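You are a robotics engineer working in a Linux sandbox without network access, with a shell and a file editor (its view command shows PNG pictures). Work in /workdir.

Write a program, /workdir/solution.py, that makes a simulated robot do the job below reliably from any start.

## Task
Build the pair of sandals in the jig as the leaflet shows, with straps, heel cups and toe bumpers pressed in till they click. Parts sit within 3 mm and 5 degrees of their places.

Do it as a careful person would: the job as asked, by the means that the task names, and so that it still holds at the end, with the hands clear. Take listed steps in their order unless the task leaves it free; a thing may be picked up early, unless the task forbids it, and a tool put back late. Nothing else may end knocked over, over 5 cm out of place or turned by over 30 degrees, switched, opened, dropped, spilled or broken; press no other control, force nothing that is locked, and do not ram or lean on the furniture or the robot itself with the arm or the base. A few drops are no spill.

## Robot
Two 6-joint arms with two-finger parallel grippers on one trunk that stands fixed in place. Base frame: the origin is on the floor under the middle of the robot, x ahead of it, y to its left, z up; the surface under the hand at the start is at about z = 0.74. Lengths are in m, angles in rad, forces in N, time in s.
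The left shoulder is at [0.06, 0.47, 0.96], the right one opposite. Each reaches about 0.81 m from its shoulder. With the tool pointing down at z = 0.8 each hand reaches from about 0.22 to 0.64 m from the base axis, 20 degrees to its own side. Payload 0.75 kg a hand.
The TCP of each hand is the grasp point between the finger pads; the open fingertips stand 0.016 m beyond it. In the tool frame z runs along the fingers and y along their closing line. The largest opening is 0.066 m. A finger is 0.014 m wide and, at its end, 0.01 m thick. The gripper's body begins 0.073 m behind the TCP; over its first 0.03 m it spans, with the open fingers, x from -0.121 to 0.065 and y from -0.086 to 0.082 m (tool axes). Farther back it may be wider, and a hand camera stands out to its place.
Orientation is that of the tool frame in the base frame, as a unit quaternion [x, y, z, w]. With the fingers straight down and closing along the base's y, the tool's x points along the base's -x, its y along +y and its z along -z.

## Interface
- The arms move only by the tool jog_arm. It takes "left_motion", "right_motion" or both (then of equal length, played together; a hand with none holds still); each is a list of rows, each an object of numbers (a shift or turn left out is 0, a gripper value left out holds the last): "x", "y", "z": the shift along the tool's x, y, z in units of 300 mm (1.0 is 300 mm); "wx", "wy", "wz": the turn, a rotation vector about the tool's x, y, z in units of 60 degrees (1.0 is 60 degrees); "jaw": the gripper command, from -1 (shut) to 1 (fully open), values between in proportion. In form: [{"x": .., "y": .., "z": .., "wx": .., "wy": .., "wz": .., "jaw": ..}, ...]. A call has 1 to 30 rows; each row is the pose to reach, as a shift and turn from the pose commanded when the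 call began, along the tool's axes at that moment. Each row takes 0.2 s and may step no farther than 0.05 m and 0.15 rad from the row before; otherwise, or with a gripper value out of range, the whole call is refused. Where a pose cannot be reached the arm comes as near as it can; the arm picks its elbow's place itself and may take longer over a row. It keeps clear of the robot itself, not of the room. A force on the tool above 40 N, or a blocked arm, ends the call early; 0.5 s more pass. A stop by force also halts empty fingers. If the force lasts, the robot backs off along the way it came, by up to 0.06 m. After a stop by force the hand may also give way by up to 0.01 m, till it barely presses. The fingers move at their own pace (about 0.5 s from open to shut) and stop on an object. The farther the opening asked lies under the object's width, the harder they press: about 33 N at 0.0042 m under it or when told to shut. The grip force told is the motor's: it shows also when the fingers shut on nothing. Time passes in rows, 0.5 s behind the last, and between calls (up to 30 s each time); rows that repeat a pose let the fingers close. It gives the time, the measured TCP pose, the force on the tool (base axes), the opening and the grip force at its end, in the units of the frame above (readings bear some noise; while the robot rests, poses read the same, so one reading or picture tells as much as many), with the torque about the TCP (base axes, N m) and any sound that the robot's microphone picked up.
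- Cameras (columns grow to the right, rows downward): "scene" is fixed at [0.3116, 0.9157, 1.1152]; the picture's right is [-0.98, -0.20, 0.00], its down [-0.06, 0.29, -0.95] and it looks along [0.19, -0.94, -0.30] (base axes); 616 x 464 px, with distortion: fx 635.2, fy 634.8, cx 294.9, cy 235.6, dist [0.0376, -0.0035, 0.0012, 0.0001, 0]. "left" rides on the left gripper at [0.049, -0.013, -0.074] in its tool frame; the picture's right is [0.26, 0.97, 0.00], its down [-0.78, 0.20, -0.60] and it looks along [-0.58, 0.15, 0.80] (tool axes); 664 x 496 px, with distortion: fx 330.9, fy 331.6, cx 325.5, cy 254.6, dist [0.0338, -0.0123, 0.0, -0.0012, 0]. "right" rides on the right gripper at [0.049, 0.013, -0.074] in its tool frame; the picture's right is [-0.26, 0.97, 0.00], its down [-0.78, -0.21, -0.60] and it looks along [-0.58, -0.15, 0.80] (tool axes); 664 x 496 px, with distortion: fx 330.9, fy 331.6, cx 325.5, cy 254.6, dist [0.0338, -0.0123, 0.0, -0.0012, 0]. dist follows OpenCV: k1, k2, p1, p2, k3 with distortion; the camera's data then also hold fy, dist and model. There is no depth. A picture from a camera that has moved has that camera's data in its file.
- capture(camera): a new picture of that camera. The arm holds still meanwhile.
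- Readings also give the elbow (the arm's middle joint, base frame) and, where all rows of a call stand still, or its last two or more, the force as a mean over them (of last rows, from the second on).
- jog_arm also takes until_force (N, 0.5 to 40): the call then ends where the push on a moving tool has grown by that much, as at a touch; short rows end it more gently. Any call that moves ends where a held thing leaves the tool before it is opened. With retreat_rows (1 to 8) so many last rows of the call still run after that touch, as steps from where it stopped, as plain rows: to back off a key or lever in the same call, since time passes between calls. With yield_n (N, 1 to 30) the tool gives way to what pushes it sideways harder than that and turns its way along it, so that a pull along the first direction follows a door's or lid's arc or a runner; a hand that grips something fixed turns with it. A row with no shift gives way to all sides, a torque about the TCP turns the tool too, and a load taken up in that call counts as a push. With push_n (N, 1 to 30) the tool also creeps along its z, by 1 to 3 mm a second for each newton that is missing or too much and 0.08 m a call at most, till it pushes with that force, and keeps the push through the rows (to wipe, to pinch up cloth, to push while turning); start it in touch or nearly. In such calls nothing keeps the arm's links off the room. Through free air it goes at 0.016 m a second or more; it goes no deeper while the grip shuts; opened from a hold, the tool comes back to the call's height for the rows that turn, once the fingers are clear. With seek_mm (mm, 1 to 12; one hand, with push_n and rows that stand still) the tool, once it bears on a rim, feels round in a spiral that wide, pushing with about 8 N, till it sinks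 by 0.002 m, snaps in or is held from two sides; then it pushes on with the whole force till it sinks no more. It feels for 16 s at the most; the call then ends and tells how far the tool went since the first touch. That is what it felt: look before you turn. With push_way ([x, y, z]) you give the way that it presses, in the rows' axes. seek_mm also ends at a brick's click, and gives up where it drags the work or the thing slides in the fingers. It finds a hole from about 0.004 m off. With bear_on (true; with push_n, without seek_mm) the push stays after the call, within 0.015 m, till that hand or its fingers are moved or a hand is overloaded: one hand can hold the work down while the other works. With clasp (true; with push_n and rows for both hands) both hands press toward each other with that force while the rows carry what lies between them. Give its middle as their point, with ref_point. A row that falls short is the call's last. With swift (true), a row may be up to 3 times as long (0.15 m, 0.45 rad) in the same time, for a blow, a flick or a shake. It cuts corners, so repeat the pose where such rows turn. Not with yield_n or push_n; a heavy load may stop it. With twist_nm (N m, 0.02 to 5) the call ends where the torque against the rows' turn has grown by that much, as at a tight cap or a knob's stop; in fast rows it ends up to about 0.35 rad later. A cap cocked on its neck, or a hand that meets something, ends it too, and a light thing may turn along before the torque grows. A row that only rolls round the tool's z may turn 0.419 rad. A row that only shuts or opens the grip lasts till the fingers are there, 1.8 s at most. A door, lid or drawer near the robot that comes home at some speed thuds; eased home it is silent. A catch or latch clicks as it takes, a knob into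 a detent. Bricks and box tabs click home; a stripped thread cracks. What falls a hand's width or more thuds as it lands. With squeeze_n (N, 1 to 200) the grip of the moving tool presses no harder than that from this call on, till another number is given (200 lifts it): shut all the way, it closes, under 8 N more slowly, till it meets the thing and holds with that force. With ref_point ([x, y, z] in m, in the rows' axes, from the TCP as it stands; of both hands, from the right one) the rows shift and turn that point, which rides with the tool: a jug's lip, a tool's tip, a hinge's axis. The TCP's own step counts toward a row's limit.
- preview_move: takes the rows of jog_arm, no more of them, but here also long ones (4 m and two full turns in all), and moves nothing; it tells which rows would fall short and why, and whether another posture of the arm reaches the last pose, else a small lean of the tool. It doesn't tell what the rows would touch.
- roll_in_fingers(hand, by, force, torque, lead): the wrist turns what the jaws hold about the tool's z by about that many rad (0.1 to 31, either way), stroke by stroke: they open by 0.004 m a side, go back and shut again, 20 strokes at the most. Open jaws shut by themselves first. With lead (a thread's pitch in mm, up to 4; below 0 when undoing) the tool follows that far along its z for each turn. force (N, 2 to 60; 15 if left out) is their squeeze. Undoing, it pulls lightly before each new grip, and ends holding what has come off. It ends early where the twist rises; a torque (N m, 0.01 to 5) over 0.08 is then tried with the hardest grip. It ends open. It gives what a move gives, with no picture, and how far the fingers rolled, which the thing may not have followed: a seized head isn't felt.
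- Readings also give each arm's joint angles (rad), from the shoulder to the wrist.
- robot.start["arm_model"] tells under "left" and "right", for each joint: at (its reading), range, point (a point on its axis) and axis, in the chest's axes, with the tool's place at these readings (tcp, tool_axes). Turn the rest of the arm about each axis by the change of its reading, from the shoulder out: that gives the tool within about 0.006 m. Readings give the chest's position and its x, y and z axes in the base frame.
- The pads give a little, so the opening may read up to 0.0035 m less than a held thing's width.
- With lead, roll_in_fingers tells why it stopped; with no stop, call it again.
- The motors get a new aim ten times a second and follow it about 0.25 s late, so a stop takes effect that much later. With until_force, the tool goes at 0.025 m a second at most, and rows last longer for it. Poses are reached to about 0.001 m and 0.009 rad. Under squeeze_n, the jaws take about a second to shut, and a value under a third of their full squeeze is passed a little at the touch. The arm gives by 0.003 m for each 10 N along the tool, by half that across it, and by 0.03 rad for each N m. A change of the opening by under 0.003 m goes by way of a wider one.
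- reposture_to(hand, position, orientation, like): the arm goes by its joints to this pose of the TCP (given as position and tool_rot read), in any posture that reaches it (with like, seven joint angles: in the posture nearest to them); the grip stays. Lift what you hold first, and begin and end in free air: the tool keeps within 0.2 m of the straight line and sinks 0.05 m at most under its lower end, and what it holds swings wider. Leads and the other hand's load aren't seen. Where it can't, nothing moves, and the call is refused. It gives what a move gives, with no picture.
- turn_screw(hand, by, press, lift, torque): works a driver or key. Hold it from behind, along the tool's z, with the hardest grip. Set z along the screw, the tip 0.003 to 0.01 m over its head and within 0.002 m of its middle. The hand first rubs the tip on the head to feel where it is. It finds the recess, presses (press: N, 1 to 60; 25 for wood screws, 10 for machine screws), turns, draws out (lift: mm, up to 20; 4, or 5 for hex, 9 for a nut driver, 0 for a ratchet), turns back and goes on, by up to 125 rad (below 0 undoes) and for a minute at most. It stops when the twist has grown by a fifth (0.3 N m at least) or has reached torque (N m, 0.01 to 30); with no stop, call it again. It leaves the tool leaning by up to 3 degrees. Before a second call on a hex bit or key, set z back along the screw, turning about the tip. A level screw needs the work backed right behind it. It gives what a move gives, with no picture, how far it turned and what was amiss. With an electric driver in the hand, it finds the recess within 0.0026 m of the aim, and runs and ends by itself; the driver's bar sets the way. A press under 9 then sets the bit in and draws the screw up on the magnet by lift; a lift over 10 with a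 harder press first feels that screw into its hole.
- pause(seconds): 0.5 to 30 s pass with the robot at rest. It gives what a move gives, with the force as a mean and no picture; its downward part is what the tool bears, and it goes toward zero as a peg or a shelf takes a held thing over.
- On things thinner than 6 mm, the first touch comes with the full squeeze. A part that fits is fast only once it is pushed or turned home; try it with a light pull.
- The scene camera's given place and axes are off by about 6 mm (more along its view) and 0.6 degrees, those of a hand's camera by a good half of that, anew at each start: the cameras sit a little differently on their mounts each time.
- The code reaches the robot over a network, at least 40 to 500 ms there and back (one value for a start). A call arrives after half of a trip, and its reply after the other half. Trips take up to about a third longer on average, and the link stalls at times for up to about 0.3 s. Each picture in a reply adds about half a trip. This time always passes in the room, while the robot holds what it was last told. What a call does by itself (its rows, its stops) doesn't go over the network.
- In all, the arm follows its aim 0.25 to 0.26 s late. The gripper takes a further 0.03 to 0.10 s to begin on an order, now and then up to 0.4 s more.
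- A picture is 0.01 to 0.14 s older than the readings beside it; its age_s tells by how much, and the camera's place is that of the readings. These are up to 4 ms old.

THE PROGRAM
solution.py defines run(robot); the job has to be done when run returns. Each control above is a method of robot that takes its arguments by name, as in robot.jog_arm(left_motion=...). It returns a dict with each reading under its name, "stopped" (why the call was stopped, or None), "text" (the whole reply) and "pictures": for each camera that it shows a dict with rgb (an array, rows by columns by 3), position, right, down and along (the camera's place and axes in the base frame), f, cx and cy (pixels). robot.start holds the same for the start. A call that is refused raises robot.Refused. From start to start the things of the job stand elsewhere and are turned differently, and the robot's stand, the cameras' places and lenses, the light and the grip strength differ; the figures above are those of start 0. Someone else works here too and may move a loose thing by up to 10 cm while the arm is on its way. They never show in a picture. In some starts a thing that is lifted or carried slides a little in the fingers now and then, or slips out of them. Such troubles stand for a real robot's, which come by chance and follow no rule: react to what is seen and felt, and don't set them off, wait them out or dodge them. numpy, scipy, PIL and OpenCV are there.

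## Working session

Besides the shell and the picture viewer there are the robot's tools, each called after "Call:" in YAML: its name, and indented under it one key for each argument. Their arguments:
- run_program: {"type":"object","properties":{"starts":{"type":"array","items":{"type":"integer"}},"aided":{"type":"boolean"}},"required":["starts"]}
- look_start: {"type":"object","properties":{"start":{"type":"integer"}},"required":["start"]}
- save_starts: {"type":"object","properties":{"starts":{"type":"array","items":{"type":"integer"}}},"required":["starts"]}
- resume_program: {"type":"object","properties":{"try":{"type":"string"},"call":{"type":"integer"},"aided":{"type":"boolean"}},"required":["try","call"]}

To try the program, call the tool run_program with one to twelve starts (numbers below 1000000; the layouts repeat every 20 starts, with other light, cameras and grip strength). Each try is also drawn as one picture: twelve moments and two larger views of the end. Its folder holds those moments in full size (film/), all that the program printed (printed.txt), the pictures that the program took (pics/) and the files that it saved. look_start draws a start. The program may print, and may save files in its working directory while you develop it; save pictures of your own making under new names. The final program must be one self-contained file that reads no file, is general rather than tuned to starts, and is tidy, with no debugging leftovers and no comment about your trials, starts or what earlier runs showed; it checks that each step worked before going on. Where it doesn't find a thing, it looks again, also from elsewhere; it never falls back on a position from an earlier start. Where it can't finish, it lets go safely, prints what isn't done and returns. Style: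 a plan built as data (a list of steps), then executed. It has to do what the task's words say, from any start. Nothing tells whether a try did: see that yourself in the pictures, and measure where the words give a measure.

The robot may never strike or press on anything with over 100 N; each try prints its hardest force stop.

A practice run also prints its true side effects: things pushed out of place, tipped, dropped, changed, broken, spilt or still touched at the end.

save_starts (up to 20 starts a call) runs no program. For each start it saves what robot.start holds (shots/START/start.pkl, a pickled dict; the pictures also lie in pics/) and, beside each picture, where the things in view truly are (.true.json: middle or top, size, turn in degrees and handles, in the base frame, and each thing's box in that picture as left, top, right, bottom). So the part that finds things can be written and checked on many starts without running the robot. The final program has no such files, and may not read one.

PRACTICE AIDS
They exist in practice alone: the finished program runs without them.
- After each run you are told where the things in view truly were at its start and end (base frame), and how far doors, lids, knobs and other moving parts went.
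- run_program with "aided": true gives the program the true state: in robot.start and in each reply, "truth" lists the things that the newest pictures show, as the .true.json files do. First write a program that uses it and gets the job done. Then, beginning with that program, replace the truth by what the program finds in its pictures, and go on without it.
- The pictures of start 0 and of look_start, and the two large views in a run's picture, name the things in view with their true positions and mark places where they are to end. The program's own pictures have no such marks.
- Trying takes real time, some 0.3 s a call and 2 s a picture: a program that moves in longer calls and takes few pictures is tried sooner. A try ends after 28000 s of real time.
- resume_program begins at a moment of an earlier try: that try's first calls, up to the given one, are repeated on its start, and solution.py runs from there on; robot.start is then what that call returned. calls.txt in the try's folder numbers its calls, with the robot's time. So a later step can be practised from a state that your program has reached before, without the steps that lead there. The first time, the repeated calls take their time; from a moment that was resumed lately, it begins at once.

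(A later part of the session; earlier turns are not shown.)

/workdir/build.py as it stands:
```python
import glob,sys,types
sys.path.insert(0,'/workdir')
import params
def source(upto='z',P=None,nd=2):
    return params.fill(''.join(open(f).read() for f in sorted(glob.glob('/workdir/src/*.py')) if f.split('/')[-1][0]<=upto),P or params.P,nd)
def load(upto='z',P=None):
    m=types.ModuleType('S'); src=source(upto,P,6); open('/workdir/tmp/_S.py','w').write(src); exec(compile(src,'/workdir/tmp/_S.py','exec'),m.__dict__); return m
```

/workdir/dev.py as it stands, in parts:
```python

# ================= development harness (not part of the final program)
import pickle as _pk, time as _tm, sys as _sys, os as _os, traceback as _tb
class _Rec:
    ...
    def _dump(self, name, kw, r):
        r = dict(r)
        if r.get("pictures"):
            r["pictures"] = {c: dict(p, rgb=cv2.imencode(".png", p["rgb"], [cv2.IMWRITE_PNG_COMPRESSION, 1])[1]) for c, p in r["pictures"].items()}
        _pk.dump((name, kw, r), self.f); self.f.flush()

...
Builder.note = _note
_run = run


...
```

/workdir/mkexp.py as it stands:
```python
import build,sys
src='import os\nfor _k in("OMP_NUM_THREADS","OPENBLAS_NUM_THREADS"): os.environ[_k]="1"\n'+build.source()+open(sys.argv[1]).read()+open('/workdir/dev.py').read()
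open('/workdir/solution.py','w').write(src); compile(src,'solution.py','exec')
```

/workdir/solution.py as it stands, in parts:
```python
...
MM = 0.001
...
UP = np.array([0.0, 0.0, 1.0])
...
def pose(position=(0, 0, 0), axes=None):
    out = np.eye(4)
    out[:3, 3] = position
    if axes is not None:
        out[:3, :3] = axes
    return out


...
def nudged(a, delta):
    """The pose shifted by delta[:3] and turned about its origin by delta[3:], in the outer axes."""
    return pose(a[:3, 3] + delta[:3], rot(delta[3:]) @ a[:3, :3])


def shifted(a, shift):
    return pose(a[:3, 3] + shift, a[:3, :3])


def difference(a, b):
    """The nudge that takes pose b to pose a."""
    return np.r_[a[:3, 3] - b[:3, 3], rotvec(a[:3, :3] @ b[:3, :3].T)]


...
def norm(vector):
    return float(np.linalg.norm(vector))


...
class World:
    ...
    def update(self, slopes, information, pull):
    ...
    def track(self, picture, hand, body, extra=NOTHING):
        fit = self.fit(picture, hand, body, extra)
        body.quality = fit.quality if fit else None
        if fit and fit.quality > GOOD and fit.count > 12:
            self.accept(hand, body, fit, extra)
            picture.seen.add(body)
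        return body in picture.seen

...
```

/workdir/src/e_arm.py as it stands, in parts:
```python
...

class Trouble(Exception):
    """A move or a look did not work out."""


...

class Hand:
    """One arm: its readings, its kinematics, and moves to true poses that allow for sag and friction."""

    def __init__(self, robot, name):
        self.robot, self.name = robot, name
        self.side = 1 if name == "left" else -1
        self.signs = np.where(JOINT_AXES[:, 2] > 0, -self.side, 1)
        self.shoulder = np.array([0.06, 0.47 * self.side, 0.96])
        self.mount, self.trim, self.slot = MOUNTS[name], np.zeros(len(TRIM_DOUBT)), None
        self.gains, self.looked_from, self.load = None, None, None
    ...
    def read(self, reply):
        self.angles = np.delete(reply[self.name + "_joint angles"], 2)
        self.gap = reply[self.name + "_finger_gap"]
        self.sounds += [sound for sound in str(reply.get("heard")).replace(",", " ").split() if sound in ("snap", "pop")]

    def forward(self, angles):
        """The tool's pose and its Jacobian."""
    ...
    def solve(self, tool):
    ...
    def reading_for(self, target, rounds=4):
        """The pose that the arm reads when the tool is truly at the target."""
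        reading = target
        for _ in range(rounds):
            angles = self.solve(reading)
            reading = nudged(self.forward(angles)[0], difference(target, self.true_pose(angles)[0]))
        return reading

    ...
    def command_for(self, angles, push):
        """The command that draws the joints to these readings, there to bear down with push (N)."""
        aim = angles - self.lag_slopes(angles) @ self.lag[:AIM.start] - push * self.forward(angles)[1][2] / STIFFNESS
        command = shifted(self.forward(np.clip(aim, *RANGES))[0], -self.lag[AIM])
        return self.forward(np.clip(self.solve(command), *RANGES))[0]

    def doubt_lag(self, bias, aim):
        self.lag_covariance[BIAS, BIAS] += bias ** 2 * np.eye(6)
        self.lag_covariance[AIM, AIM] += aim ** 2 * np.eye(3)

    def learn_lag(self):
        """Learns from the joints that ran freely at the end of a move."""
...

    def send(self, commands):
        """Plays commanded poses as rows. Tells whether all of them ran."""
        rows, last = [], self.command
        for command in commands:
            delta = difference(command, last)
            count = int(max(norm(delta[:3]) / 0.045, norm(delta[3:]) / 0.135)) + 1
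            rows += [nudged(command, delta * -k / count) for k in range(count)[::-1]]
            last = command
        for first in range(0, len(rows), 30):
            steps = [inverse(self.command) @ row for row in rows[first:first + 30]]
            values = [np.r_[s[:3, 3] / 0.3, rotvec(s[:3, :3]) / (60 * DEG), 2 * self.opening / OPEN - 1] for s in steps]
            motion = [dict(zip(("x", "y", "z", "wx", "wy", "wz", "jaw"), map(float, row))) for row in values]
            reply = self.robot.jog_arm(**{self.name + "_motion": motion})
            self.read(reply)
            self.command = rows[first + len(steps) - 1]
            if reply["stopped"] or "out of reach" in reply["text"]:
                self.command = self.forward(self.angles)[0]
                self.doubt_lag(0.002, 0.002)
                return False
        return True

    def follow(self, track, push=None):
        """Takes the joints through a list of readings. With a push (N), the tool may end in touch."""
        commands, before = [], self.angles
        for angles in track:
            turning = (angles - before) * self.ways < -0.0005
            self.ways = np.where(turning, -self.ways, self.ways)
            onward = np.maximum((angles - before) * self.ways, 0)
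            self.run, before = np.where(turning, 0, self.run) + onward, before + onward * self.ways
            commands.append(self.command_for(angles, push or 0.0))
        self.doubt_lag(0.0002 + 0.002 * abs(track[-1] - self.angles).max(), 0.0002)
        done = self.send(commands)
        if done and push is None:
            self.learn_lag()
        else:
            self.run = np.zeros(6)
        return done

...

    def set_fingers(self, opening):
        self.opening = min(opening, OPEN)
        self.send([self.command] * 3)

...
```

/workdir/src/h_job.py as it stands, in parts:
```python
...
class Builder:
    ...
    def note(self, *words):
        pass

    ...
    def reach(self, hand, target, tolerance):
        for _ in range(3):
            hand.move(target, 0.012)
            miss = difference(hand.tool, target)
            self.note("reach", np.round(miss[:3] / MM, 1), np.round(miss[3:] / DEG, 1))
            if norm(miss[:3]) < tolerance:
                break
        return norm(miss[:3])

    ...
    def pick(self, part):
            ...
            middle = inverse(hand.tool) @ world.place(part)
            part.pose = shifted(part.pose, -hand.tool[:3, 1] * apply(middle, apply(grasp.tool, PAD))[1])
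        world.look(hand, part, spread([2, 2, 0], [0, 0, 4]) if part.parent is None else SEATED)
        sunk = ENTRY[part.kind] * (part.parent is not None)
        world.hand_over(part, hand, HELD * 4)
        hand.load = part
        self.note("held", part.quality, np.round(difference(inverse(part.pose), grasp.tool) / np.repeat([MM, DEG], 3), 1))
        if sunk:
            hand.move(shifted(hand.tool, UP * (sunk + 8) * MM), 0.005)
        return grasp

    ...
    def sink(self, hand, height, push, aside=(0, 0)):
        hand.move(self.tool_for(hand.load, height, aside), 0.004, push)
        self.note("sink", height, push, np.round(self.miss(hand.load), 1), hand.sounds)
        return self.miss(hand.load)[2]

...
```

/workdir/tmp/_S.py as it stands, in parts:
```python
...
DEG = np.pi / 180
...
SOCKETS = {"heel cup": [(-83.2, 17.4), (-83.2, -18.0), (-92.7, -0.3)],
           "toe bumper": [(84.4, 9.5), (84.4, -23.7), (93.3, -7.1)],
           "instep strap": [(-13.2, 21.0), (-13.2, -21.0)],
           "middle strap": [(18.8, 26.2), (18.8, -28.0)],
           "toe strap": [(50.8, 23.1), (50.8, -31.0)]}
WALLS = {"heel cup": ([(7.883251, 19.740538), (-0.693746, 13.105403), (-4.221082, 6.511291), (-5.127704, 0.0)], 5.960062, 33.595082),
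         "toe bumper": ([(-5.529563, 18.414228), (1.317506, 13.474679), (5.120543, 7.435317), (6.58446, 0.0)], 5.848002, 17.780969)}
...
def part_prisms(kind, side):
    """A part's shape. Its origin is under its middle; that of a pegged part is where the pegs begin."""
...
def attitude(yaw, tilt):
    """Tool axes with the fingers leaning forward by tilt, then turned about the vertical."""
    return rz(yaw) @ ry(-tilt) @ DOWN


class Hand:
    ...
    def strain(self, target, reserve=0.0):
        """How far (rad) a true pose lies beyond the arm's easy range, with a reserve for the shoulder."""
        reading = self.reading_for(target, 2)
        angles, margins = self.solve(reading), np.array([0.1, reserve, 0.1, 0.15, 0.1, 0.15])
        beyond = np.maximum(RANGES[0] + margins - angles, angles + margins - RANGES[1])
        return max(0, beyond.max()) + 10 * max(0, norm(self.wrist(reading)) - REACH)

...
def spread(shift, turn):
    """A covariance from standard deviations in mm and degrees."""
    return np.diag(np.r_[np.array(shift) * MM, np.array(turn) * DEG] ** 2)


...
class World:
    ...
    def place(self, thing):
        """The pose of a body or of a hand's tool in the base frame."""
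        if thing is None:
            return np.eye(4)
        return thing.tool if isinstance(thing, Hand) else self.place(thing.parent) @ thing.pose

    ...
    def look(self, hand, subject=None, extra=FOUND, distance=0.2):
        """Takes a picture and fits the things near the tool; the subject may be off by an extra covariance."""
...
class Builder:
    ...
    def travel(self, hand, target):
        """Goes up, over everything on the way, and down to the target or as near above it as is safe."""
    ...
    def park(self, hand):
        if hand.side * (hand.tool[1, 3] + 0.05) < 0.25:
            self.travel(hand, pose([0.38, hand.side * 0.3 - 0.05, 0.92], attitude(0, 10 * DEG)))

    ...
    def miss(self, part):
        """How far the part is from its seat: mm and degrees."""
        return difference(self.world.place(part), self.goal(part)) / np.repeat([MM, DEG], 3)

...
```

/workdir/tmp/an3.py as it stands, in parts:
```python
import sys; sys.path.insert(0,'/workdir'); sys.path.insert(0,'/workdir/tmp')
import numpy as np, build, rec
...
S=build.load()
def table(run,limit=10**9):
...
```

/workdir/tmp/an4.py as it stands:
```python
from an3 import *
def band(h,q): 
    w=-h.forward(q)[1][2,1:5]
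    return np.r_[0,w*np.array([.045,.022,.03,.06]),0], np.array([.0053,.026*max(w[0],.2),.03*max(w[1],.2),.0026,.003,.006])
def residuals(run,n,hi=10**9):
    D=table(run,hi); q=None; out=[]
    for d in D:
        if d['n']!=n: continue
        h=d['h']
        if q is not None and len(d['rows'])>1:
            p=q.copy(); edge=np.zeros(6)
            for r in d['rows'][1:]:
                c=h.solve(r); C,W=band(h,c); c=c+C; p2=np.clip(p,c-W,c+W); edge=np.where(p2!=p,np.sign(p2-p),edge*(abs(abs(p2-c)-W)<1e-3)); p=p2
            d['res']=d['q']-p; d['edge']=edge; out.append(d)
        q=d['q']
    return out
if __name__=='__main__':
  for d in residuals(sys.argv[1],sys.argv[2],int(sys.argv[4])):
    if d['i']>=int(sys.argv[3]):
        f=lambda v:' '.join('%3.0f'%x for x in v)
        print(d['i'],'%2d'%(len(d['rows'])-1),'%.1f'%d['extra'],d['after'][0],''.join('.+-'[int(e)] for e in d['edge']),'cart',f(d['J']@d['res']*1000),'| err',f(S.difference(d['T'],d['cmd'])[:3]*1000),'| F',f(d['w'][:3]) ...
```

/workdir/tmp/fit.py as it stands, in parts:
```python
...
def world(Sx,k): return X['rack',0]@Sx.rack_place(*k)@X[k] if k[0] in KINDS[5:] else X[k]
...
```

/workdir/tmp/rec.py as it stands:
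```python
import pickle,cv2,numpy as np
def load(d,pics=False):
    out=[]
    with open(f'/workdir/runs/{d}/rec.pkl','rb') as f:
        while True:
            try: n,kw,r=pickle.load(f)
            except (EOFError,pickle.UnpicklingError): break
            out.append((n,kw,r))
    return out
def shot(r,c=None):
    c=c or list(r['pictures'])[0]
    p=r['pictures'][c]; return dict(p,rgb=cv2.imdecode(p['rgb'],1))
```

```bash
cd /workdir && export OMP_NUM_THREADS=1 && python - <<'EOF'
p='src/e_arm.py'; s=open(p).read()
a=s.index("    def send(self, commands):"); b=s.index("        for first in range(0, len(rows), 30):")
s=s[:a]+'''    def send(self, rows):
        """Plays commanded poses as rows. Tells whether all of them ran."""
'''+s[b:]
a=s.index("    def follow(self"); b=s.index("    def set_fingers")
s=s[:a]+'''    def follow(self, track, pace, push=None):
        """Takes the joints through a list of readings. With a push (N), the tool may end in touch."""
        commands, before = [self.command], self.angles
        for angles in track:
            turning = (angles - before) * self.ways < -0.0005
            self.ways = np.where(turning, -self.ways, self.ways)
            if turning.any():
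                commands.append(self.command_for(before, 0.0))
            onward = np.maximum((angles - before) * self.ways, 0)
            self.run, before = np.where(turning, 0, self.run) + onward, before + onward * self.ways
            commands.append(self.command_for(angles, (push or 0.0) * (angles is track[-1])))
        self.doubt_lag(0.0002 + 0.002 * abs(track[-1] - self.angles).max(), 0.0002)
        done = self.send(paced(commands, pace))
        if done and push is None:
            self.learn_lag()
        else:
            self.run = np.zeros(6)
        return done

    def track_to(self, reading):
        """Readings along the straight way to a pose."""
        delta = difference(self.forward(self.angles)[0], reading)
        count = int(length_of(delta) / 0.015) + 1
        return [self.solve(nudged(reading, delta * left / count)) for left in range(count)[::-1]]

    def move(self, target, pace=BRISK, push=None):
        return self.follow(self.track_to(self.reading_for(target)), pace, push)

    def approach(self, target, pace=GENTLE, back=0.004):
        """Goes to a true pose so that each joint ends running the way it will run when the tool goes on down."""
        reading = self.reading_for(target)
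        goal = self.solve(reading)
        descent = goal - self.solve(shifted(reading, UP * back))
        before = goal - np.where(descent < 0, -1, 1) * np.clip(abs(descent), back, 3 * back)
        return self.follow(self.track_to(self.forward(before)[0]) + [goal], pace)

'''+s[b:]
s=s.replace('''class Trouble(Exception):''','''Pace = namedtuple("Pace", "last growth most")
BRISK, GENTLE, SLOW = Pace(0.003, 0.8, 0.032), Pace(0.0015, 0.4, 0.016), Pace(0.0015, 0.3, 0.005)


class Trouble(Exception):''')
s=s.replace('''class Hand:
''','''def length_of(delta):
    return max(norm(delta[:3]), 0.3 * norm(delta[3:]), 1e-9)


def paced(poses, pace):
    """Rows along a chain of poses. They shorten toward its end, so that the arm does not swing past it."""
    poses = poses[::-1]
    deltas = [difference(b, a) for a, b in zip(poses, poses[1:])]
    marks = np.r_[0, np.cumsum([length_of(delta) for delta in deltas])]
    rows, left = [], 0.0
    while left < marks[-1]:
        leg = np.searchsorted(marks, left, "right") - 1
        rows.append(nudged(poses[leg], deltas[leg] * (left - marks[leg]) / length_of(deltas[leg])))
        left += min(pace.most, pace.last + pace.growth * left)
    return rows[::-1]


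class Hand:
''')
open(p,'w').write(s)
p='src/h_job.py'; s=open(p).read()
s=s.replace("hand.move(target, 0.012)","hand.move(target, GENTLE)").replace("* MM), 0.005)","* MM), SLOW)").replace("aside), 0.004, push)","aside), SLOW, push)")
open(p,'w').write(s)
p='dev.py'; s=open(p).read()
s=s.replace("_run = run\n",'''

def _state(b):
    w = b.world
    name = lambda t: None if t is None else t.name if isinstance(t, Hand) else str(t)
    return dict(cov=w.covariance, hands={h.name: dict({k: v for k, v in vars(h).items() if k not in ("robot", "load")}, load=name(h.load)) for h in w.hands.values()},
                bodies={str(x): (name(x.parent), x.pose) for x in w.bodies},
                extra={k: [name(x) for x in v] for k, v in vars(b).items() if isinstance(v, (list, set))})


def _restore(b, path):
    st, w = _pk.load(open(path, "rb")), b.world
    things = {None: None, **{h.name: h for h in w.hands.values()}, **{str(x): x for x in w.bodies}}
    w.covariance = st["cov"]
    for h in w.hands.values():
        vars(h).update(st["hands"][h.name]); h.load = things[h.load]
    for x in w.bodies:
        x.parent, x.pose = things[st["bodies"][str(x)][0]], st["bodies"][str(x)][1]
    for k, v in st["extra"].items():
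        if hasattr(b, k): setattr(b, k, type(getattr(b, k))(things[x] for x in v))


_do = Builder.do


def _do2(self, step):
    if _os.path.isdir("."):
        _pk.dump(_state(self), open(f"state_{self.world.robot.n}.pkl", "wb"))
    self.note("== STEP", *step)
    out = _do(self, step)
    _pk.dump(_state(self), open(f"state_{self.world.robot.n}.pkl", "wb"))
    return out


Builder.do = _do2
_run = run
''')
open(p,'w').write(s)
EOF
cat > tmp/replay.py <<'EOF'
# replays a recorded run through its own solution.py, dumping states after each step
import sys,os,types,pickle; sys.path[:0]=['/workdir','/workdir/tmp']
import rec,numpy as np
d=sys.argv[1]; R=rec.load(d); src=open(f'/workdir/runs/{d}/solution.py').read()
src=src[:src.index('# ================= development harness')]
dev=open('/workdir/dev.py').read()
m=types.ModuleType('S'); exec(src+dev,m.__dict__)
class Rb:
    Refused=RuntimeError; start=R[0][2]; n=0
    def __getattr__(s,name):
        def call(**kw):
            s.n+=1; n,k,r=R[s.n]; assert n==name,(s.n,n,name)
            return dict(r,pictures={c:rec.shot(r,c) for c in r['pictures']}) if r.get('pictures') else r
        return call
os.chdir(f'/workdir/runs/{d}'); m.Builder.note=lambda *a:None
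m._run(Rb())
EOF
export MALLOC_TRIM_THRESHOLD_=2000000000 MALLOC_MMAP_THRESHOLD_=2000000000
(python tmp/replay.py 011_start0 & python tmp/replay.py 011_start1; wait;  python tmp/replay.py 011_start3 & python tmp/replay.py 011_start2; wait) 2>&1 | tail -5; ls runs/011_start0 runs/011_start1 runs/011_start3 | tr '\n' ' '; tail -3 runs/011_start0/calls.txt | cut -c1-150
```

```text
runs/011_start0: calls.txt film film.png log.txt pics printed.txt rec.pkl solution.py state_130.pkl state_148.pkl state_164.pkl state_185.pkl state_202.pkl state_220.pkl state_238.pkl state_255.pkl state_275.pkl state_28.pkl state_292.pkl state_316.pkl state_354.pkl state_378.pkl state_413.pkl state_433.pkl state_453.pkl state_473.pkl state_493.pkl state_66.pkl state_8.pkl  runs/011_start1: calls.txt film film.png log.txt pics printed.txt rec.pkl solution.py state_105.pkl state_136.pkl state_159.pkl state_175.pkl state_206.pkl state_224.pkl state_243.pkl state_25.pkl state_261.pkl state_280.pkl state_299.pkl state_318.pkl state_342.pkl state_362.pkl state_381.pkl state_399.pkl state_41.pkl state_420.pkl state_440.pkl state_457.pkl state_8.pkl  runs/011_start3: calls.txt film film.png log.txt pics printed.txt rec.pkl solution.py state_107.pkl state_139.pkl state_155.pkl state_181.pkl state_197.pkl state_219.pkl state_24.pkl state_241.pkl state_269.pkl state_288.pkl state_309.pkl state_330.pkl state_355.pkl state_401.pkl state_421.pkl state_450.pkl state_470.pkl state_489.pkl state_55.pkl state_8.pkl state_84.pkl 493 803.9 s capture
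494 806.0 s jog_arm
495 809.0 s jog_arm
```

```bash
cd /workdir && export OMP_NUM_THREADS=1 && cat > tmp/exp3.py <<'EOF'


def press(b, part, pushes=(5, 10, 16)):
    world = b.world
    hand = b.hands[part.side]
    b.park(b.hands[-hand.side])
    x = WALLS[part.kind][0][-1][0] * MM if part.kind in WALLS else 0
    for tilt in range(10, 60, 3):
        tool = pose([x, 0, part.box[1, 2]], attitude(0, tilt * DEG)) @ pose([-0.007, 0, -0.016])
        if hand.strain(b.goal(part) @ tool, 0.06) == 0:
            break
    hand.opening = 0
    b.travel(hand, shifted(b.goal(part) @ tool, UP * 0.02))
    hand.move(shifted(b.goal(part) @ tool, UP * 0.015))
    pic = world.look(hand)
    hand.approach(shifted(world.place(part) @ tool, UP * 0.005))
    b.note("press", str(part), tilt, part.quality, np.round(b.miss(part), 1), np.round(difference(hand.tool, world.place(part) @ tool)[:3] / MM, 1))
    hand.sounds.clear()
    for push in pushes:
        hand.move(b.goal(part) @ tool, SLOW, push)
        b.note("  pushed", push, np.round(difference(hand.tool, b.goal(part) @ tool)[:3] / MM, 1), hand.sounds, world.robot.last[hand.name + "_contact_force"])
    hand.move(shifted(b.goal(part) @ tool, UP * 0.02), GENTLE)
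    world.look(hand, part, spread([1, 1, 2], [1, 1, 1]))
    b.note("  after", np.round(b.miss(part), 1), hand.sounds)


def run(robot):
    b = Builder(robot)
    _restore(b, STATE)
    for side in (-1, 1):
        for kind in SOCKETS:
            press(b, b.world.parts[kind, side])
    if SCATTER:
        hand = b.hands[1]
        rnd = np.random.default_rng(1)
        target = pose([0.50, 0.02, 0.83], attitude(0, 22 * DEG))
        b.travel(hand, target)
        for pace, back in ((Pace(0.003, 1.5, 0.03), 0.004), (Pace(0.0015, 0.4, 0.016), 0.004), (Pace(0.0015, 0.4, 0.016), 0.008), (Pace(0.001, 0.2, 0.008), 0.004), (Pace(0.002, 0.1, 0.004), 0.004)):
            errs = []
            for k in range(10):
                t = shifted(target, rnd.normal(size=3) * MM)
                hand.approach(t, pace, back)
                errs.append(difference(hand.tool, t) / MM)
            b.note(pace, back, "mean", np.round(np.mean(errs, 0), 1), "sd", np.round(np.std(errs, 0), 1), np.round(np.array(errs)[:, 2]))


STATE, SCATTER = "/workdir/runs/011_start0/state_493.pkl", True
EOF
python mkexp.py tmp/exp3.py
```

```text
(no output)
```

Call:
resume_program:
  try: "011_start0"
  call: 493
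  aided: true

```text
start 0: the program ran to its end; ended at 797 s after 0 calls; force stops 0; side effects: none; picture: runs/012_start0/film.png
truly, at the start (base frame, m): left outsole middle [0.487, 0.14, 0.746], turned -4.0 degrees; left footbed middle [0.445, 0.25, 0.746], turned -10.0 degrees; heel cushion middle [0.517, 0.38, 0.75], turned 15.0 degrees; ball cushion middle [0.579, 0.366, 0.75], turned 7.0 degrees; shank middle [0.464, 0.372, 0.747], turned -29.0 degrees; right outsole middle [0.482, -0.233, 0.746], turned -4.0 degrees; right footbed middle [0.48, -0.358, 0.746], turned 10.0 degrees; heel cushion middle [0.343, -0.425, 0.75], turned 29.0 degrees; ball cushion middle [0.455, -0.483, 0.75], turned 1.0 degrees; shank middle [0.467, -0.441, 0.747], turned 24.0 degrees; heel cup middle [0.64, -0.007, 0.77], turned 0.0 degrees; toe bumper middle [0.64, 0.076, 0.762], turned 0.0 degrees; instep strap middle [0.64, 0.159, 0.777], turned 0.0 degrees; middle strap middle [0.64, 0.242, 0.772], turned 0.0 degrees; toe strap middle [0.64, 0.325, 0.768], turned 0.0 degrees; heel cup middle [0.64, -0.093, 0.77], turned 0.0 degrees
truly, at the end (base frame, m): left outsole middle [0.465, 0.011, 0.751], turned 0.0 degrees; left footbed middle [0.464, 0.011, 0.763], turned 0.0 degrees; ball cushion middle [0.5, 0.011, 0.76], turned 1.0 degrees; shank middle [0.448, 0.013, 0.757], turned 0.0 degrees; right outsole middle [0.465, -0.11, 0.751], turned 0.0 degrees; right footbed middle [0.466, -0.116, 0.773], turned 3.0 degrees; heel cushion middle [0.4, -0.112, 0.76], turned 22.0 degrees; ball cushion middle [0.502, -0.112, 0.763], turned 2.0 degrees; shank middle [0.449, -0.111, 0.76], turned 0.0 degrees; heel cup middle [0.4, 0.046, 0.766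], turned -78.0 degrees; toe bumper middle [0.557, 0.004, 0.787], turned 0.0 degrees; instep strap middle [0.515, -0.054, 0.775], turned 153.0 degrees; middle strap middle [0.466, 0.011, 0.777], turned -107.0 degrees; toe strap middle [0.515, 0.01, 0.774], turned 0.0 degrees; heel cup middle [0.338, -0.194, 0.75], turned 69.0 degrees; toe bumper middle [0.553, -0.108, 0.772], turned 2.0 degrees
CRASH ^
  File "solution.py", line 600, in __init__
    self.read(robot.start)
    ~~~~~~~~~^^^^^^^^^^^^^
  File "solution.py", line 606, in read
    self.angles = np.delete(reply[self.name + "_joint angles"], 2)
                            ~~~~~^^^^^^^^^^^^^^^^^^^^^^^^^^^^^
KeyError: 'left_joint angles'

calls 0 pics 0 real 0 cpu 1
```

```bash
cd /workdir/tmp && export OMP_NUM_THREADS=1 && python an4.py 011_start2 right 282 290; python an4.py 011_start3 right 242 252;  python an4.py 011_start1 right 262 272; python an4.py 011_start0 right 256 266; grep -h "grasp left heel cup" ../runs/011_start*/log.txt; cat montage.py; cat > pics.py <<'EOF'
import sys; sys.path[:0]=['/workdir/tmp']
import rec,cv2,numpy as np
# usage: pics.py out.png cols scale run:call run:call ...
ims=[]; cache={}
for a in sys.argv[4:]:
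    d,c=a.split(':')
    if d not in cache: cache[d]=rec.load(d)
    im=rec.shot(cache[d][int(c)][2])['rgb'][...,::-1].copy(); s=float(sys.argv[3])
    im=cv2.resize(im,(int(664*s),int(496*s)),interpolation=cv2.INTER_AREA); cv2.putText(im,a,(4,14),0,.45,(0,255,255),1); ims.append(im)
n=int(sys.argv[2]); ims+=[ims[0]*0]*(-len(ims)%n)
cv2.imwrite(sys.argv[1],np.vstack([np.hstack(ims[i:i+n]) for i in range(0,len(ims),n)]))
EOF
python pics.py m1.png 2 0.9 011_start2:284 011_start3:247 011_start1:269 011_start3:244
```

```text
283 16 0.8 j ++-++- cart   4   3   5   8  -1  -1 | err   2  -5 -16 | F  -6  -7   2 q2 1.15
285  4 1.5 c ++.--+ cart   4   3  12  11 -11   2 | err   3  -4  -4 | F   1  -1   2 q2 1.19
286  3 0.7 j ++.+.- cart   3   3  18  11  -8   2 | err   4  -1   8 | F -11 -12   6 q2 1.19
287  3 0.7 j .++--+ cart   4   5  28  29 -23   2 | err   6   1  18 | F  -6  -7   7 q2 1.19
288  3 1.1 j .++--+ cart  -4  16  28  28 -28  30 | err  -2  11  18 | F  -2  -2   7 q2 1.19
289  3 1.5 j -++-++ cart   2   9  30  23 -35  13 | err  -1  11  21 | F   2   3  -0 q2 1.19
243 17 0.7 j ++-++- cart  -0   5   9   4   0   1 | err  -2  -2 -12 | F  -4  -5   2 q2 1.13
245  5 1.0 c .+.--+ cart   1   1   4   4  -1  -3 | err  -3  -3 -13 | F  -3  -2   3 q2 1.20
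246  3 0.8 j .+.--+ cart   1  -0   1  -6   4  -4 | err  -2  -3 -12 | F  -4  -3   1 q2 1.20
248  6 1.2 c .-+++- cart  -4  -1 -23 -28  27   6 | err  -8  -4 -60 | F  13  11 -14 q2 1.18
249  4 0.6 j .-+++- cart  -8  -3 -45 -55  47  14 | err -10  -4 -82 | F  20  19 -20 q2 1.15
250 10 -0.8 j +-++++ cart 219 -78   9  31 -103  93 | err 216 -25 -46 | F  -2  -4   1 q2 0.98
251  3 1.4 j .+.... cart  10  -7   9  15  -3 -18 | err   9  -8  -1 | F   0   1  -1 q2 0.99
263 16 0.8 j ++-++- cart   0   5   7   3  -4   4 | err  -2  -3 -14 | F  -4  -5   4 q2 1.14
265  4 1.5 c .+.--+ cart  -1   1   1  -3   8   4 | err  -3  -4 -14 | F  -4  -6   3 q2 1.19
266  1 0.7 j .+.-.+ cart  -1   0  -0  -4  12   2 | err  -2  -3 -12 | F  -3  -3   2 q2 1.19
267  1 0.9 j ..+--+ cart  -0   1   1   2  10  -0 | err  -1  -2  -9 | F   0   1   1 q2 1.19
268  3 0.9 j ..+--+ cart   1   1   2  -1   3   1 | err  -0  -2  -8 | F   1   1   2 q2 1.19
270  6 1.6 c .-+++- cart   1   2   7   1  -0  -3 | err  -3  -3 -30 | F   5   6  -5 q2 1.13
271  2 0.8 j .-++.. cart   1   2   7   4   4  -1 | err  -3  -3 -30 | F   4   6  -5 q2 1.11
257 16 0.8 j ++-++- cart   3  -1   6  -2  -3   4 | err   0  -9 -15 | F  -4  -5   3 q2 1.13
259  3 1.5 c -++-++ cart   1  -2   1   1   5  -1 | err  -2   0  -8 | F   2   1   1 q2 1.15
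260  3 0.7 j .+---+ cart   2   2   6   9  -2   7 | err  -4  -3 -15 | F  -6  -4   4 q2 1.20
261  1 0.9 j +-+-++ cart   3  -1   6  -1  -1  -1 | err  -0  -9 -32 | F   6   6  -4 q2 1.20
262  2 0.9 j -++--+ cart   1  -2   1   1   7   4 | err  -3  -0  -8 | F  -1   1   2 q2 1.20
263  3 1.4 j .+.-++ cart  -0  -1   1  -1   7   2 | err  -3  -2 -11 | F  -2  -2   3 q2 1.20
265  6 1.7 c .-+++- cart  -0   1   5  -2   0   8 | err  -4  -3 -31 | F   6   5  -5 q2 1.14
[255] grasp left heel cup right 115 tilt 61 skew 18
[261] grasp left heel cup right 121 tilt 58 skew 21
[281] grasp left heel cup right 103 tilt 55 skew 15
[241] grasp left heel cup right 127 tilt 64 skew 21
import cv2,sys,numpy as np
def mont(files,cols,scale=1.0,out='tmp/m.png',labels=None):
    ims=[cv2.imread(f) if isinstance(f,str) else f for f in files]
    ims=[cv2.resize(i,None,fx=scale,fy=scale,interpolation=cv2.INTER_AREA if scale<1 else cv2.INTER_CUBIC) for i in ims]
    h=max(i.shape[0] for i in ims);w=max(i.shape[1] for i in ims)
    rows=(len(ims)+cols-1)//cols
    M=np.zeros((rows*h,cols*w,3),np.uint8)
    for k,i in enumerate(ims):
        i=i.copy()
        if labels: cv2.putText(i,str(labels[k]),(5,18),0,0.6,(0,255,255),2)
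        M[k//cols*h:k//cols*h+i.shape[0],k%cols*w:k%cols*w+i.shape[1]]=i
    cv2.imwrite(out,M)
```

View /workdir/tmp/m1.png

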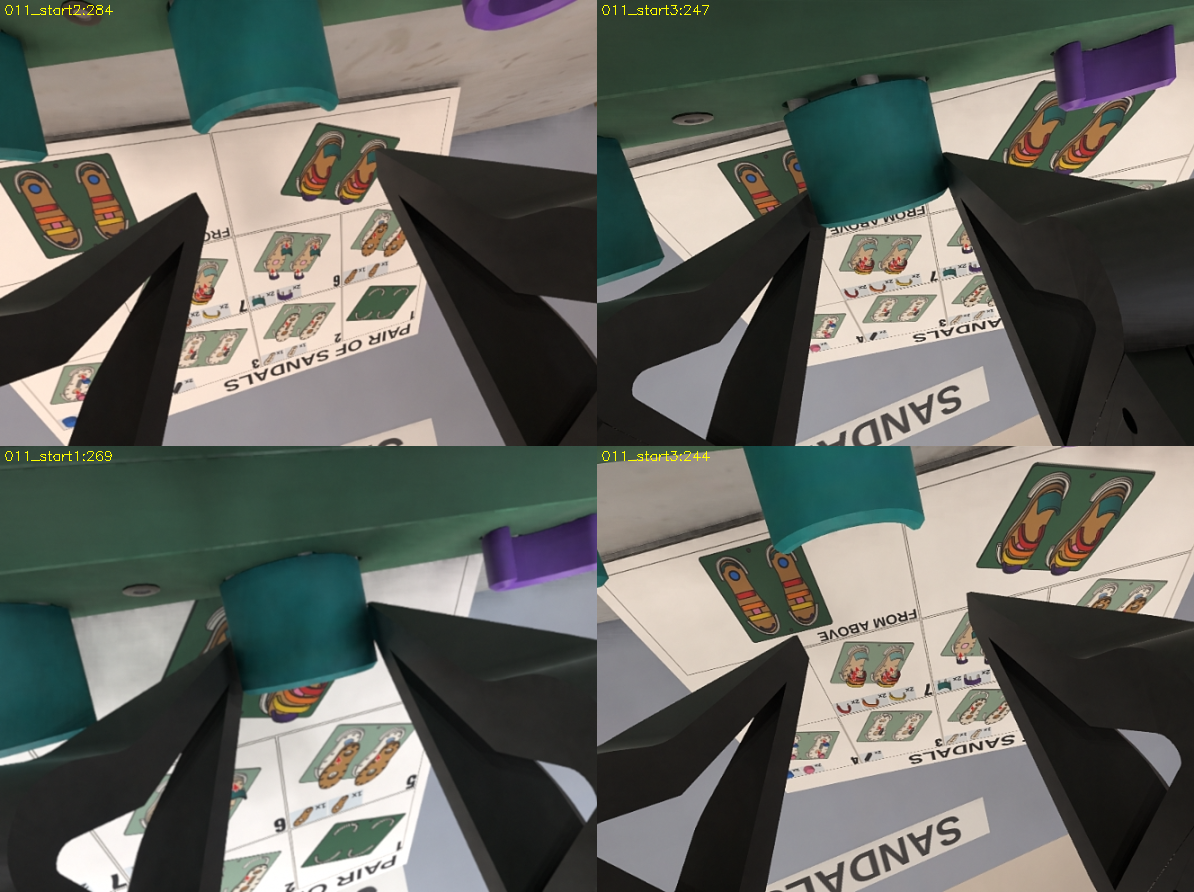

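```bash
cd /workdir/tmp && export OMP_NUM_THREADS=1 && cat > an6.py <<'EOF'
from an3 import *
import pickle,glob
np.set_printoptions(precision=3)
for s,a,b in((0,257,264),(1,263,269),(2,283,289),(3,243,247)):
    st=pickle.load(open(sorted(glob.glob(f'../runs/011_start{s}/state_2*.pkl'),key=lambda f:abs(int(f.split('_')[-1][:-4])-a))[0],'rb'))
    h=st['hands']['right']; print(s,'trim',h['trim'][:13],'aim',h['lag'][16:]*1000)
    for d in table(f'011_start{s}',b):
        if d['i']>=a and d['n']=='right': print('  ',d['i'],'cmd',d['c'][1:5],'q',d['q'][1:5])
    D=table(f'011_start{s}')
    print('  max q2',[max(d['q'][1] for d in D if d['n']==n) for n in('left','right')], 'left trim',st['hands']['left']['trim'][1])
cup=S.part_prisms('heel cup',1)[0].loops[0]
for s in (0,12,21,30,34,38,42,46):
    a=np.radians(s); u=cup@[np.cos(a),np.sin(a)]; v=cup@[-np.sin(a),np.cos(a)]
    print(s,'width %.1f mid %.1f'%(np.ptp(v),(v.max()+v.min())/2),'far',u[v>v.max()-.3].min().round(1),u[v>v.max()-.3].max().round(1),'near',u[v<v.min()+.3].mean().round(1))
EOF
python an6.py; python - <<'EOF'
import pickle
st=pickle.load(open('/workdir/shots/0/start.pkl','rb')); print([j['range'] for j in st['arm_model']['right']['joints']] if 'joints' in st['arm_model']['right'] else st['arm_model']['right'])
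EOF
```

```text
0 trim [ 0.047  0.004 -0.005 -0.066  0.002 -0.013  0.004  0.009 -0.008 -0.011  0.011  0.001  0.002] aim [ 2.024 -1.64   3.073]
   257 cmd [ 1.125  0.773 -1.087  0.425] q [ 1.133  0.791 -1.065  0.424]
   259 cmd [ 1.145  0.798 -1.136  0.425] q [ 1.154  0.799 -1.117  0.422]
   260 cmd [ 1.192  0.748 -1.178  0.416] q [ 1.203  0.759 -1.148  0.414]
   261 cmd [ 1.149  0.777 -1.187  0.418] q [ 1.196  0.766 -1.154  0.421]
   262 cmd [ 1.19   0.779 -1.189  0.415] q [ 1.197  0.782 -1.164  0.412]
   263 cmd [ 1.19   0.779 -1.189  0.415] q [ 1.199  0.785 -1.162  0.412]
  max q2 [np.float64(1.21), np.float64(1.203)] left trim 0.001896427639468465
1 trim [-0.001  0.002  0.005 -0.007  0.015  0.054 -0.006 -0.009  0.003 -0.007  0.008  0.001  0.001] aim [-0.72   3.031  5.202]
   263 cmd [ 1.126  0.768 -0.969  0.382] q [ 1.143  0.764 -0.934  0.396]
   265 cmd [ 1.177  0.757 -1.053  0.362] q [ 1.19   0.759 -1.009  0.372]
   266 cmd [ 1.178  0.757 -1.054  0.369] q [ 1.192  0.752 -1.     0.379]
   267 cmd [ 1.178  0.785 -1.06   0.368] q [ 1.194  0.77  -1.012  0.38 ]
   268 cmd [ 1.178  0.785 -1.06   0.368] q [ 1.194  0.771 -1.025  0.38 ]
  max q2 [np.float64(1.21), np.float64(1.194)] left trim 0.007454369503213338
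2 trim [-0.     0.008 -0.009 -0.045  0.075  0.036 -0.003  0.003  0.001 -0.02  -0.005 -0.001  0.   ] aim [0.569 4.082 3.326]
   283 cmd [ 1.118  0.732 -0.865  0.475] q [ 1.152  0.7   -0.82   0.496]
   285 cmd [ 1.174  0.715 -0.93   0.452] q [ 1.19   0.689 -0.894  0.469]
   286 cmd [ 1.188  0.703 -0.907  0.459] q [ 1.187  0.677 -0.862  0.478]
   287 cmd [ 1.208  0.718 -0.925  0.452] q [ 1.192  0.696 -0.895  0.464]
   288 cmd [ 1.208  0.718 -0.925  0.452] q [ 1.192  0.7   -0.901  0.452]
  max q2 [np.float64(1.203), np.float64(1.192)] left trim -0.00300107825890963
3 trim [ 0.024 -0.003 -0.002 -0.055 -0.02   0.023  0.002 -0.002  0.001 -0.005  0.005  0.003 -0.002] aim [2.324 3.222 5.615]
   243 cmd [ 1.12   0.833 -1.335  0.369] q [ 1.131  0.831 -1.272  0.377]
   245 cmd [ 1.185  0.816 -1.45   0.357] q [ 1.196  0.822 -1.421  0.363]
   246 cmd [ 1.185  0.816 -1.45   0.357] q [ 1.201  0.81  -1.405  0.367]
  max q2 [np.float64(1.211), np.float64(1.201)] left trim 0.004143347899085475
0 width 45.4 mid -0.0 far 6.7 9.2 near 7.9
12 width 44.5 mid -1.6 far 10.3 13.0 near 3.6
21 width 42.8 mid -2.8 far 11.6 15.6 near 0.2
30 width 40.3 mid -3.9 far 10.6 17.6 near -3.1
34 width 39.0 mid -4.2 far 9.9 17.4 near -4.5
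38 width 37.7 mid -4.5 far 9.0 16.7 near -5.9
42 width 36.4 mid -4.7 far 8.2 15.9 near -7.3
46 width 35.0 mid -4.8 far 7.4 14.8 near -8.8Traceback (most recent call last):
  File "<stdin>", line 2, in <module>
KeyError: 'arm_model'
```

```bash
cd /workdir/tmp && export OMP_NUM_THREADS=1 && python - <<'EOF'
import rec,pickle
import numpy as np
for s in range(4):
    R=rec.load(f'011_start{s}')
    am=R[0][2].get('arm_model')
    if s==0: print(list(R[0][2]), str(am)[:900] if am else None)
    if am: print(s,[j['range'] for j in (am['right']['joints'] if isinstance(am['right'],dict) else am['right'])])
    print(R[0][2]['chest position'])
    if s==2:
        for i in (286,287,289): print(i,R[i][2]['text'][:420].replace('\n',' | ')[:60], [l for l in R[i][2]['text'].split('\n') if not l.startswith(('left_','right_','time','chest'))], R[i][2]['right_position'], R[i][2]['right_torque'])
EOF
```

```text
['stopped', 'text', 'time', 'left_position', 'left_tool_rot', 'left_contact_force', 'left_torque', 'left_finger_gap', 'left_finger_force', 'left_joint angles', 'left_elbow', 'right_position', 'right_tool_rot', 'right_contact_force', 'right_torque', 'right_finger_gap', 'right_finger_force', 'right_joint angles', 'right_elbow', 'chest position', 'chest axes', 'truth', 'pictures', 'arm_model'] {'left': {'at': [0.88157, 0.16616, 0.0, 1.39347, 0.00192, 1.60256, 0.8786], 'range': [[-3.05433, 3.05433], [-1.81514, 1.22173], [0.0, 0.0], [0.03491, 3.10669], [-3.05433, 3.05433], [-1.8326, 2.19911], [-3.05433, 3.05433]], 'point': [[0.06, 0.47, -0.048], [0.06, 0.47, 0.0], [0.06, 0.47, 0.0], [0.1289, 0.3864, 0.286], [0.2561, 0.2321, 0.2883], [0.3197, 0.1549, 0.2894], [0.3181, 0.1564, 0.1847]], 'axis': [[0.0, 0.0, -1.0], [0.7717, 0.6359, 0.0], [0.0, 0.0, 0.0], [0.7717, 0.6359, 0.0], [-0.6359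, 0.7717, -0.0113], [0.7718, 0.6359, -0.0019], [0.0145, -0.0146, 0.9998]], 'slides': [False, False, False, False, False, False, False], 'tcp': [0.3168, 0.1578, 0.0897], 'tool_axes': [[-0.9999, 0.0022, 0.0137], [0.0024, 0.9999, 0.0146], [-0.0137, 0.0146, -0.9998]]}, 'right': {'at': [0.90443, 0.28292, 0.0, 1.40499, 0.00175, 1.4755, 0.89867], 'range': [[-3.05433, 3.05433], [-1.81514, 1.22173], [0.0, 0.0],Traceback (most recent call last):
  File "<stdin>", line 7, in <module>
KeyError: 'joints'
```

```bash
cd /workdir/tmp && export OMP_NUM_THREADS=1 && grep -E "^\[(6[6-9]|7[0-2]|11[2-9]|12[0-9]|130)\]" ../runs/011_start0/log.txt | cut -c1-100;  python pics.py m1.png 2 0.8 011_start0:68 011_start2:56 011_start1:396 011_start1:399 2>&1 | tail -1;  python pics.py m1.png 2 0.8 011_start0:68 011_start2:56 011_start3:484 011_start3:489; grep -E "\[(39[2-9])\]" ../runs/011_start1/log.txt | cut -c1-100;  grep -E "\[(48[2-9])\]" ../runs/011_start3/log.txt | cut -c1-100; python an4.py 011_start3 right 485 489; python an4.py 011_start1 left 395 399
```

```text
[66] placed right outsole [-0.6 -0.6 -0.6 -0.2 -0.1 -0.1] 0.88 []
[66] grasp right shank right 195 tilt 10 skew 0
[68] seen 0.57 [-1.2 -0.2 -0.  -0.  -0.  -1.2]
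[70] located right shank 0.84 [ 0.47740634 -0.43395036]
[70] grasp right shank right 195 tilt 10 skew 0
[72] seen 0.53 [ 0.   0.3 -0.  -0.   0.  -1.3]
[112] located right shank 0.94 [ 0.4767416  -0.43275129]
[112] grasp right shank right 195 tilt 10 skew 0
[114] seen 0.62 [ 0.   0.4 -0.  -0.  -0.  -1.2]
[115] reach [ 0.   1.1 -1.2] [ 0.2  0.  -0.2]
[116] reach [-1.   0.1 -1.5] [-0.1  0.4 -0.2]
[117] reach [ 0.9  0.  -0. ] [-0.1 -0.2 -0.1]
[118] gap 0.0088 0.01
[119] held 0.61 [ 0.5 -0.2  0.1 -0.1 -0.2  0.5]
[123]   try [-1.1  1.1 11.1  0.3  0.  -0.1]
[124]   try [-0.2  0.3 10.8  0.1  0.1  0.1]
[125] hover [-0.4 -0.5 10.1  0.1  0.3  0.2] 0.56 6
[126] sink 2.5 1.5 [-0.3 -0.2  1.4 -0.2  0.3 -0. ] []
[127] sink 0 4 [ 0.3  0.9 -0.5  0.   0.  -0.1] []
[128] opened []
[130] placed right shank [ 0.9 -0.5 -1.  -3.1 -0.3  0.3] 0.9 []
[130] grasp left shank left 195 tilt 10 skew 0
IndexError: list index out of range
[392]   try [-0.3  0.6 25.9 -0.   0.   0. ]
[393]   try [-0.3  0.2 23.4 -0.3  0.   0.2]
[394] hover [-1.   0.2 23.1 -0.2  0.   0.1] 0.78 8
[395] sink 13.03 1.5 [-0.2  0.4 12.2  0.1  0.1 -0.1] ['snap']
   !! [396] None snap  [1.1, -2.1, 6.9] [0.4, 1.1, -0.7]
[396] sink 0 5 [ 0.3 -1.   0.9 -0.2 -0.  -0.1] ['snap']
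[397] opened ['snap']
   !! [398] None pop  [0.4, 0.1, -3.0] [-0.1, 0.3, 0.0]
[399] placed left instep strap [ 0.4 -0.1  1.1 -0.1 -0.1  0.1] 0.77 ['snap', 'pop']
[399] grasp right toe strap right 55 tilt 19 skew 0
[482]   try [-0.3  2.3 21.5  0.1 -0.3  0. ]
[483]   try [ 0.3  0.3 22.2 -0.2 -0.1 -0.2]
[484] hover [ 0.3  0.3 22.5 -0.2 -0.1 -0.2] 0.77 12
[485] sink 13.03 1.5 [ 0.3 -0.5 13.8 -0.1 -0.1 -0.2] ['snap']
   !! [486] None snap  [-0.1, -0.8, -0.4] [2.0, 1.6, 5.8]
[486] sink 0 5 [ 0.   0.3  0.9  0.1 -0.1  0.1] ['snap']
[487] opened ['snap']
   !! [488] None pop  [0.3, -0.3, 0.0] [-0.1, 0.8, -2.1]
[489] placed right instep strap [ 0.2 -0.1  2.9  0.2 -0.1  0.1] 0.77 ['snap', 'pop']
485  3 1.7 c .++.-. cart   7   4  10  29 -19  -9 | err   7   1   5 | F  -1   0   1 q2 0.70
486  4 0.7 j +++--+ cart   9   7  15  40 -31   1 | err   9   4  10 | F   2   2   6 q2 0.73
487  3 1.6 j +++-++ cart   7   0   7  17  -9  -7 | err   8  -2   3 | F   0   1   1 q2 0.74
488  4 0.7 j +--++- cart   8  -1  11  30 -17   0 | err   4  -9 -13 | F  -0   1  -2 q2 0.64
395  3 1.8 c .+---+ cart   0  -1   1  -5  -0  -2 | err  -7   3 -11 | F  -4   5   1 q2 0.90
396  4 0.8 j .++--+ cart   2  -4   8 -18 -10  -4 | err  -1  -4   2 | F   1  -2   7 q2 0.92
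397  3 1.0 j .++-.+ cart  -1   2  -2  12   7   1 | err  -4   1  -8 | F  -1   1   1 q2 0.93
398  5 0.7 j .--++- cart  -0  -0   1  -1   1   1 | err  -7   5 -30 | F   0   0  -3 q2 0.85
```

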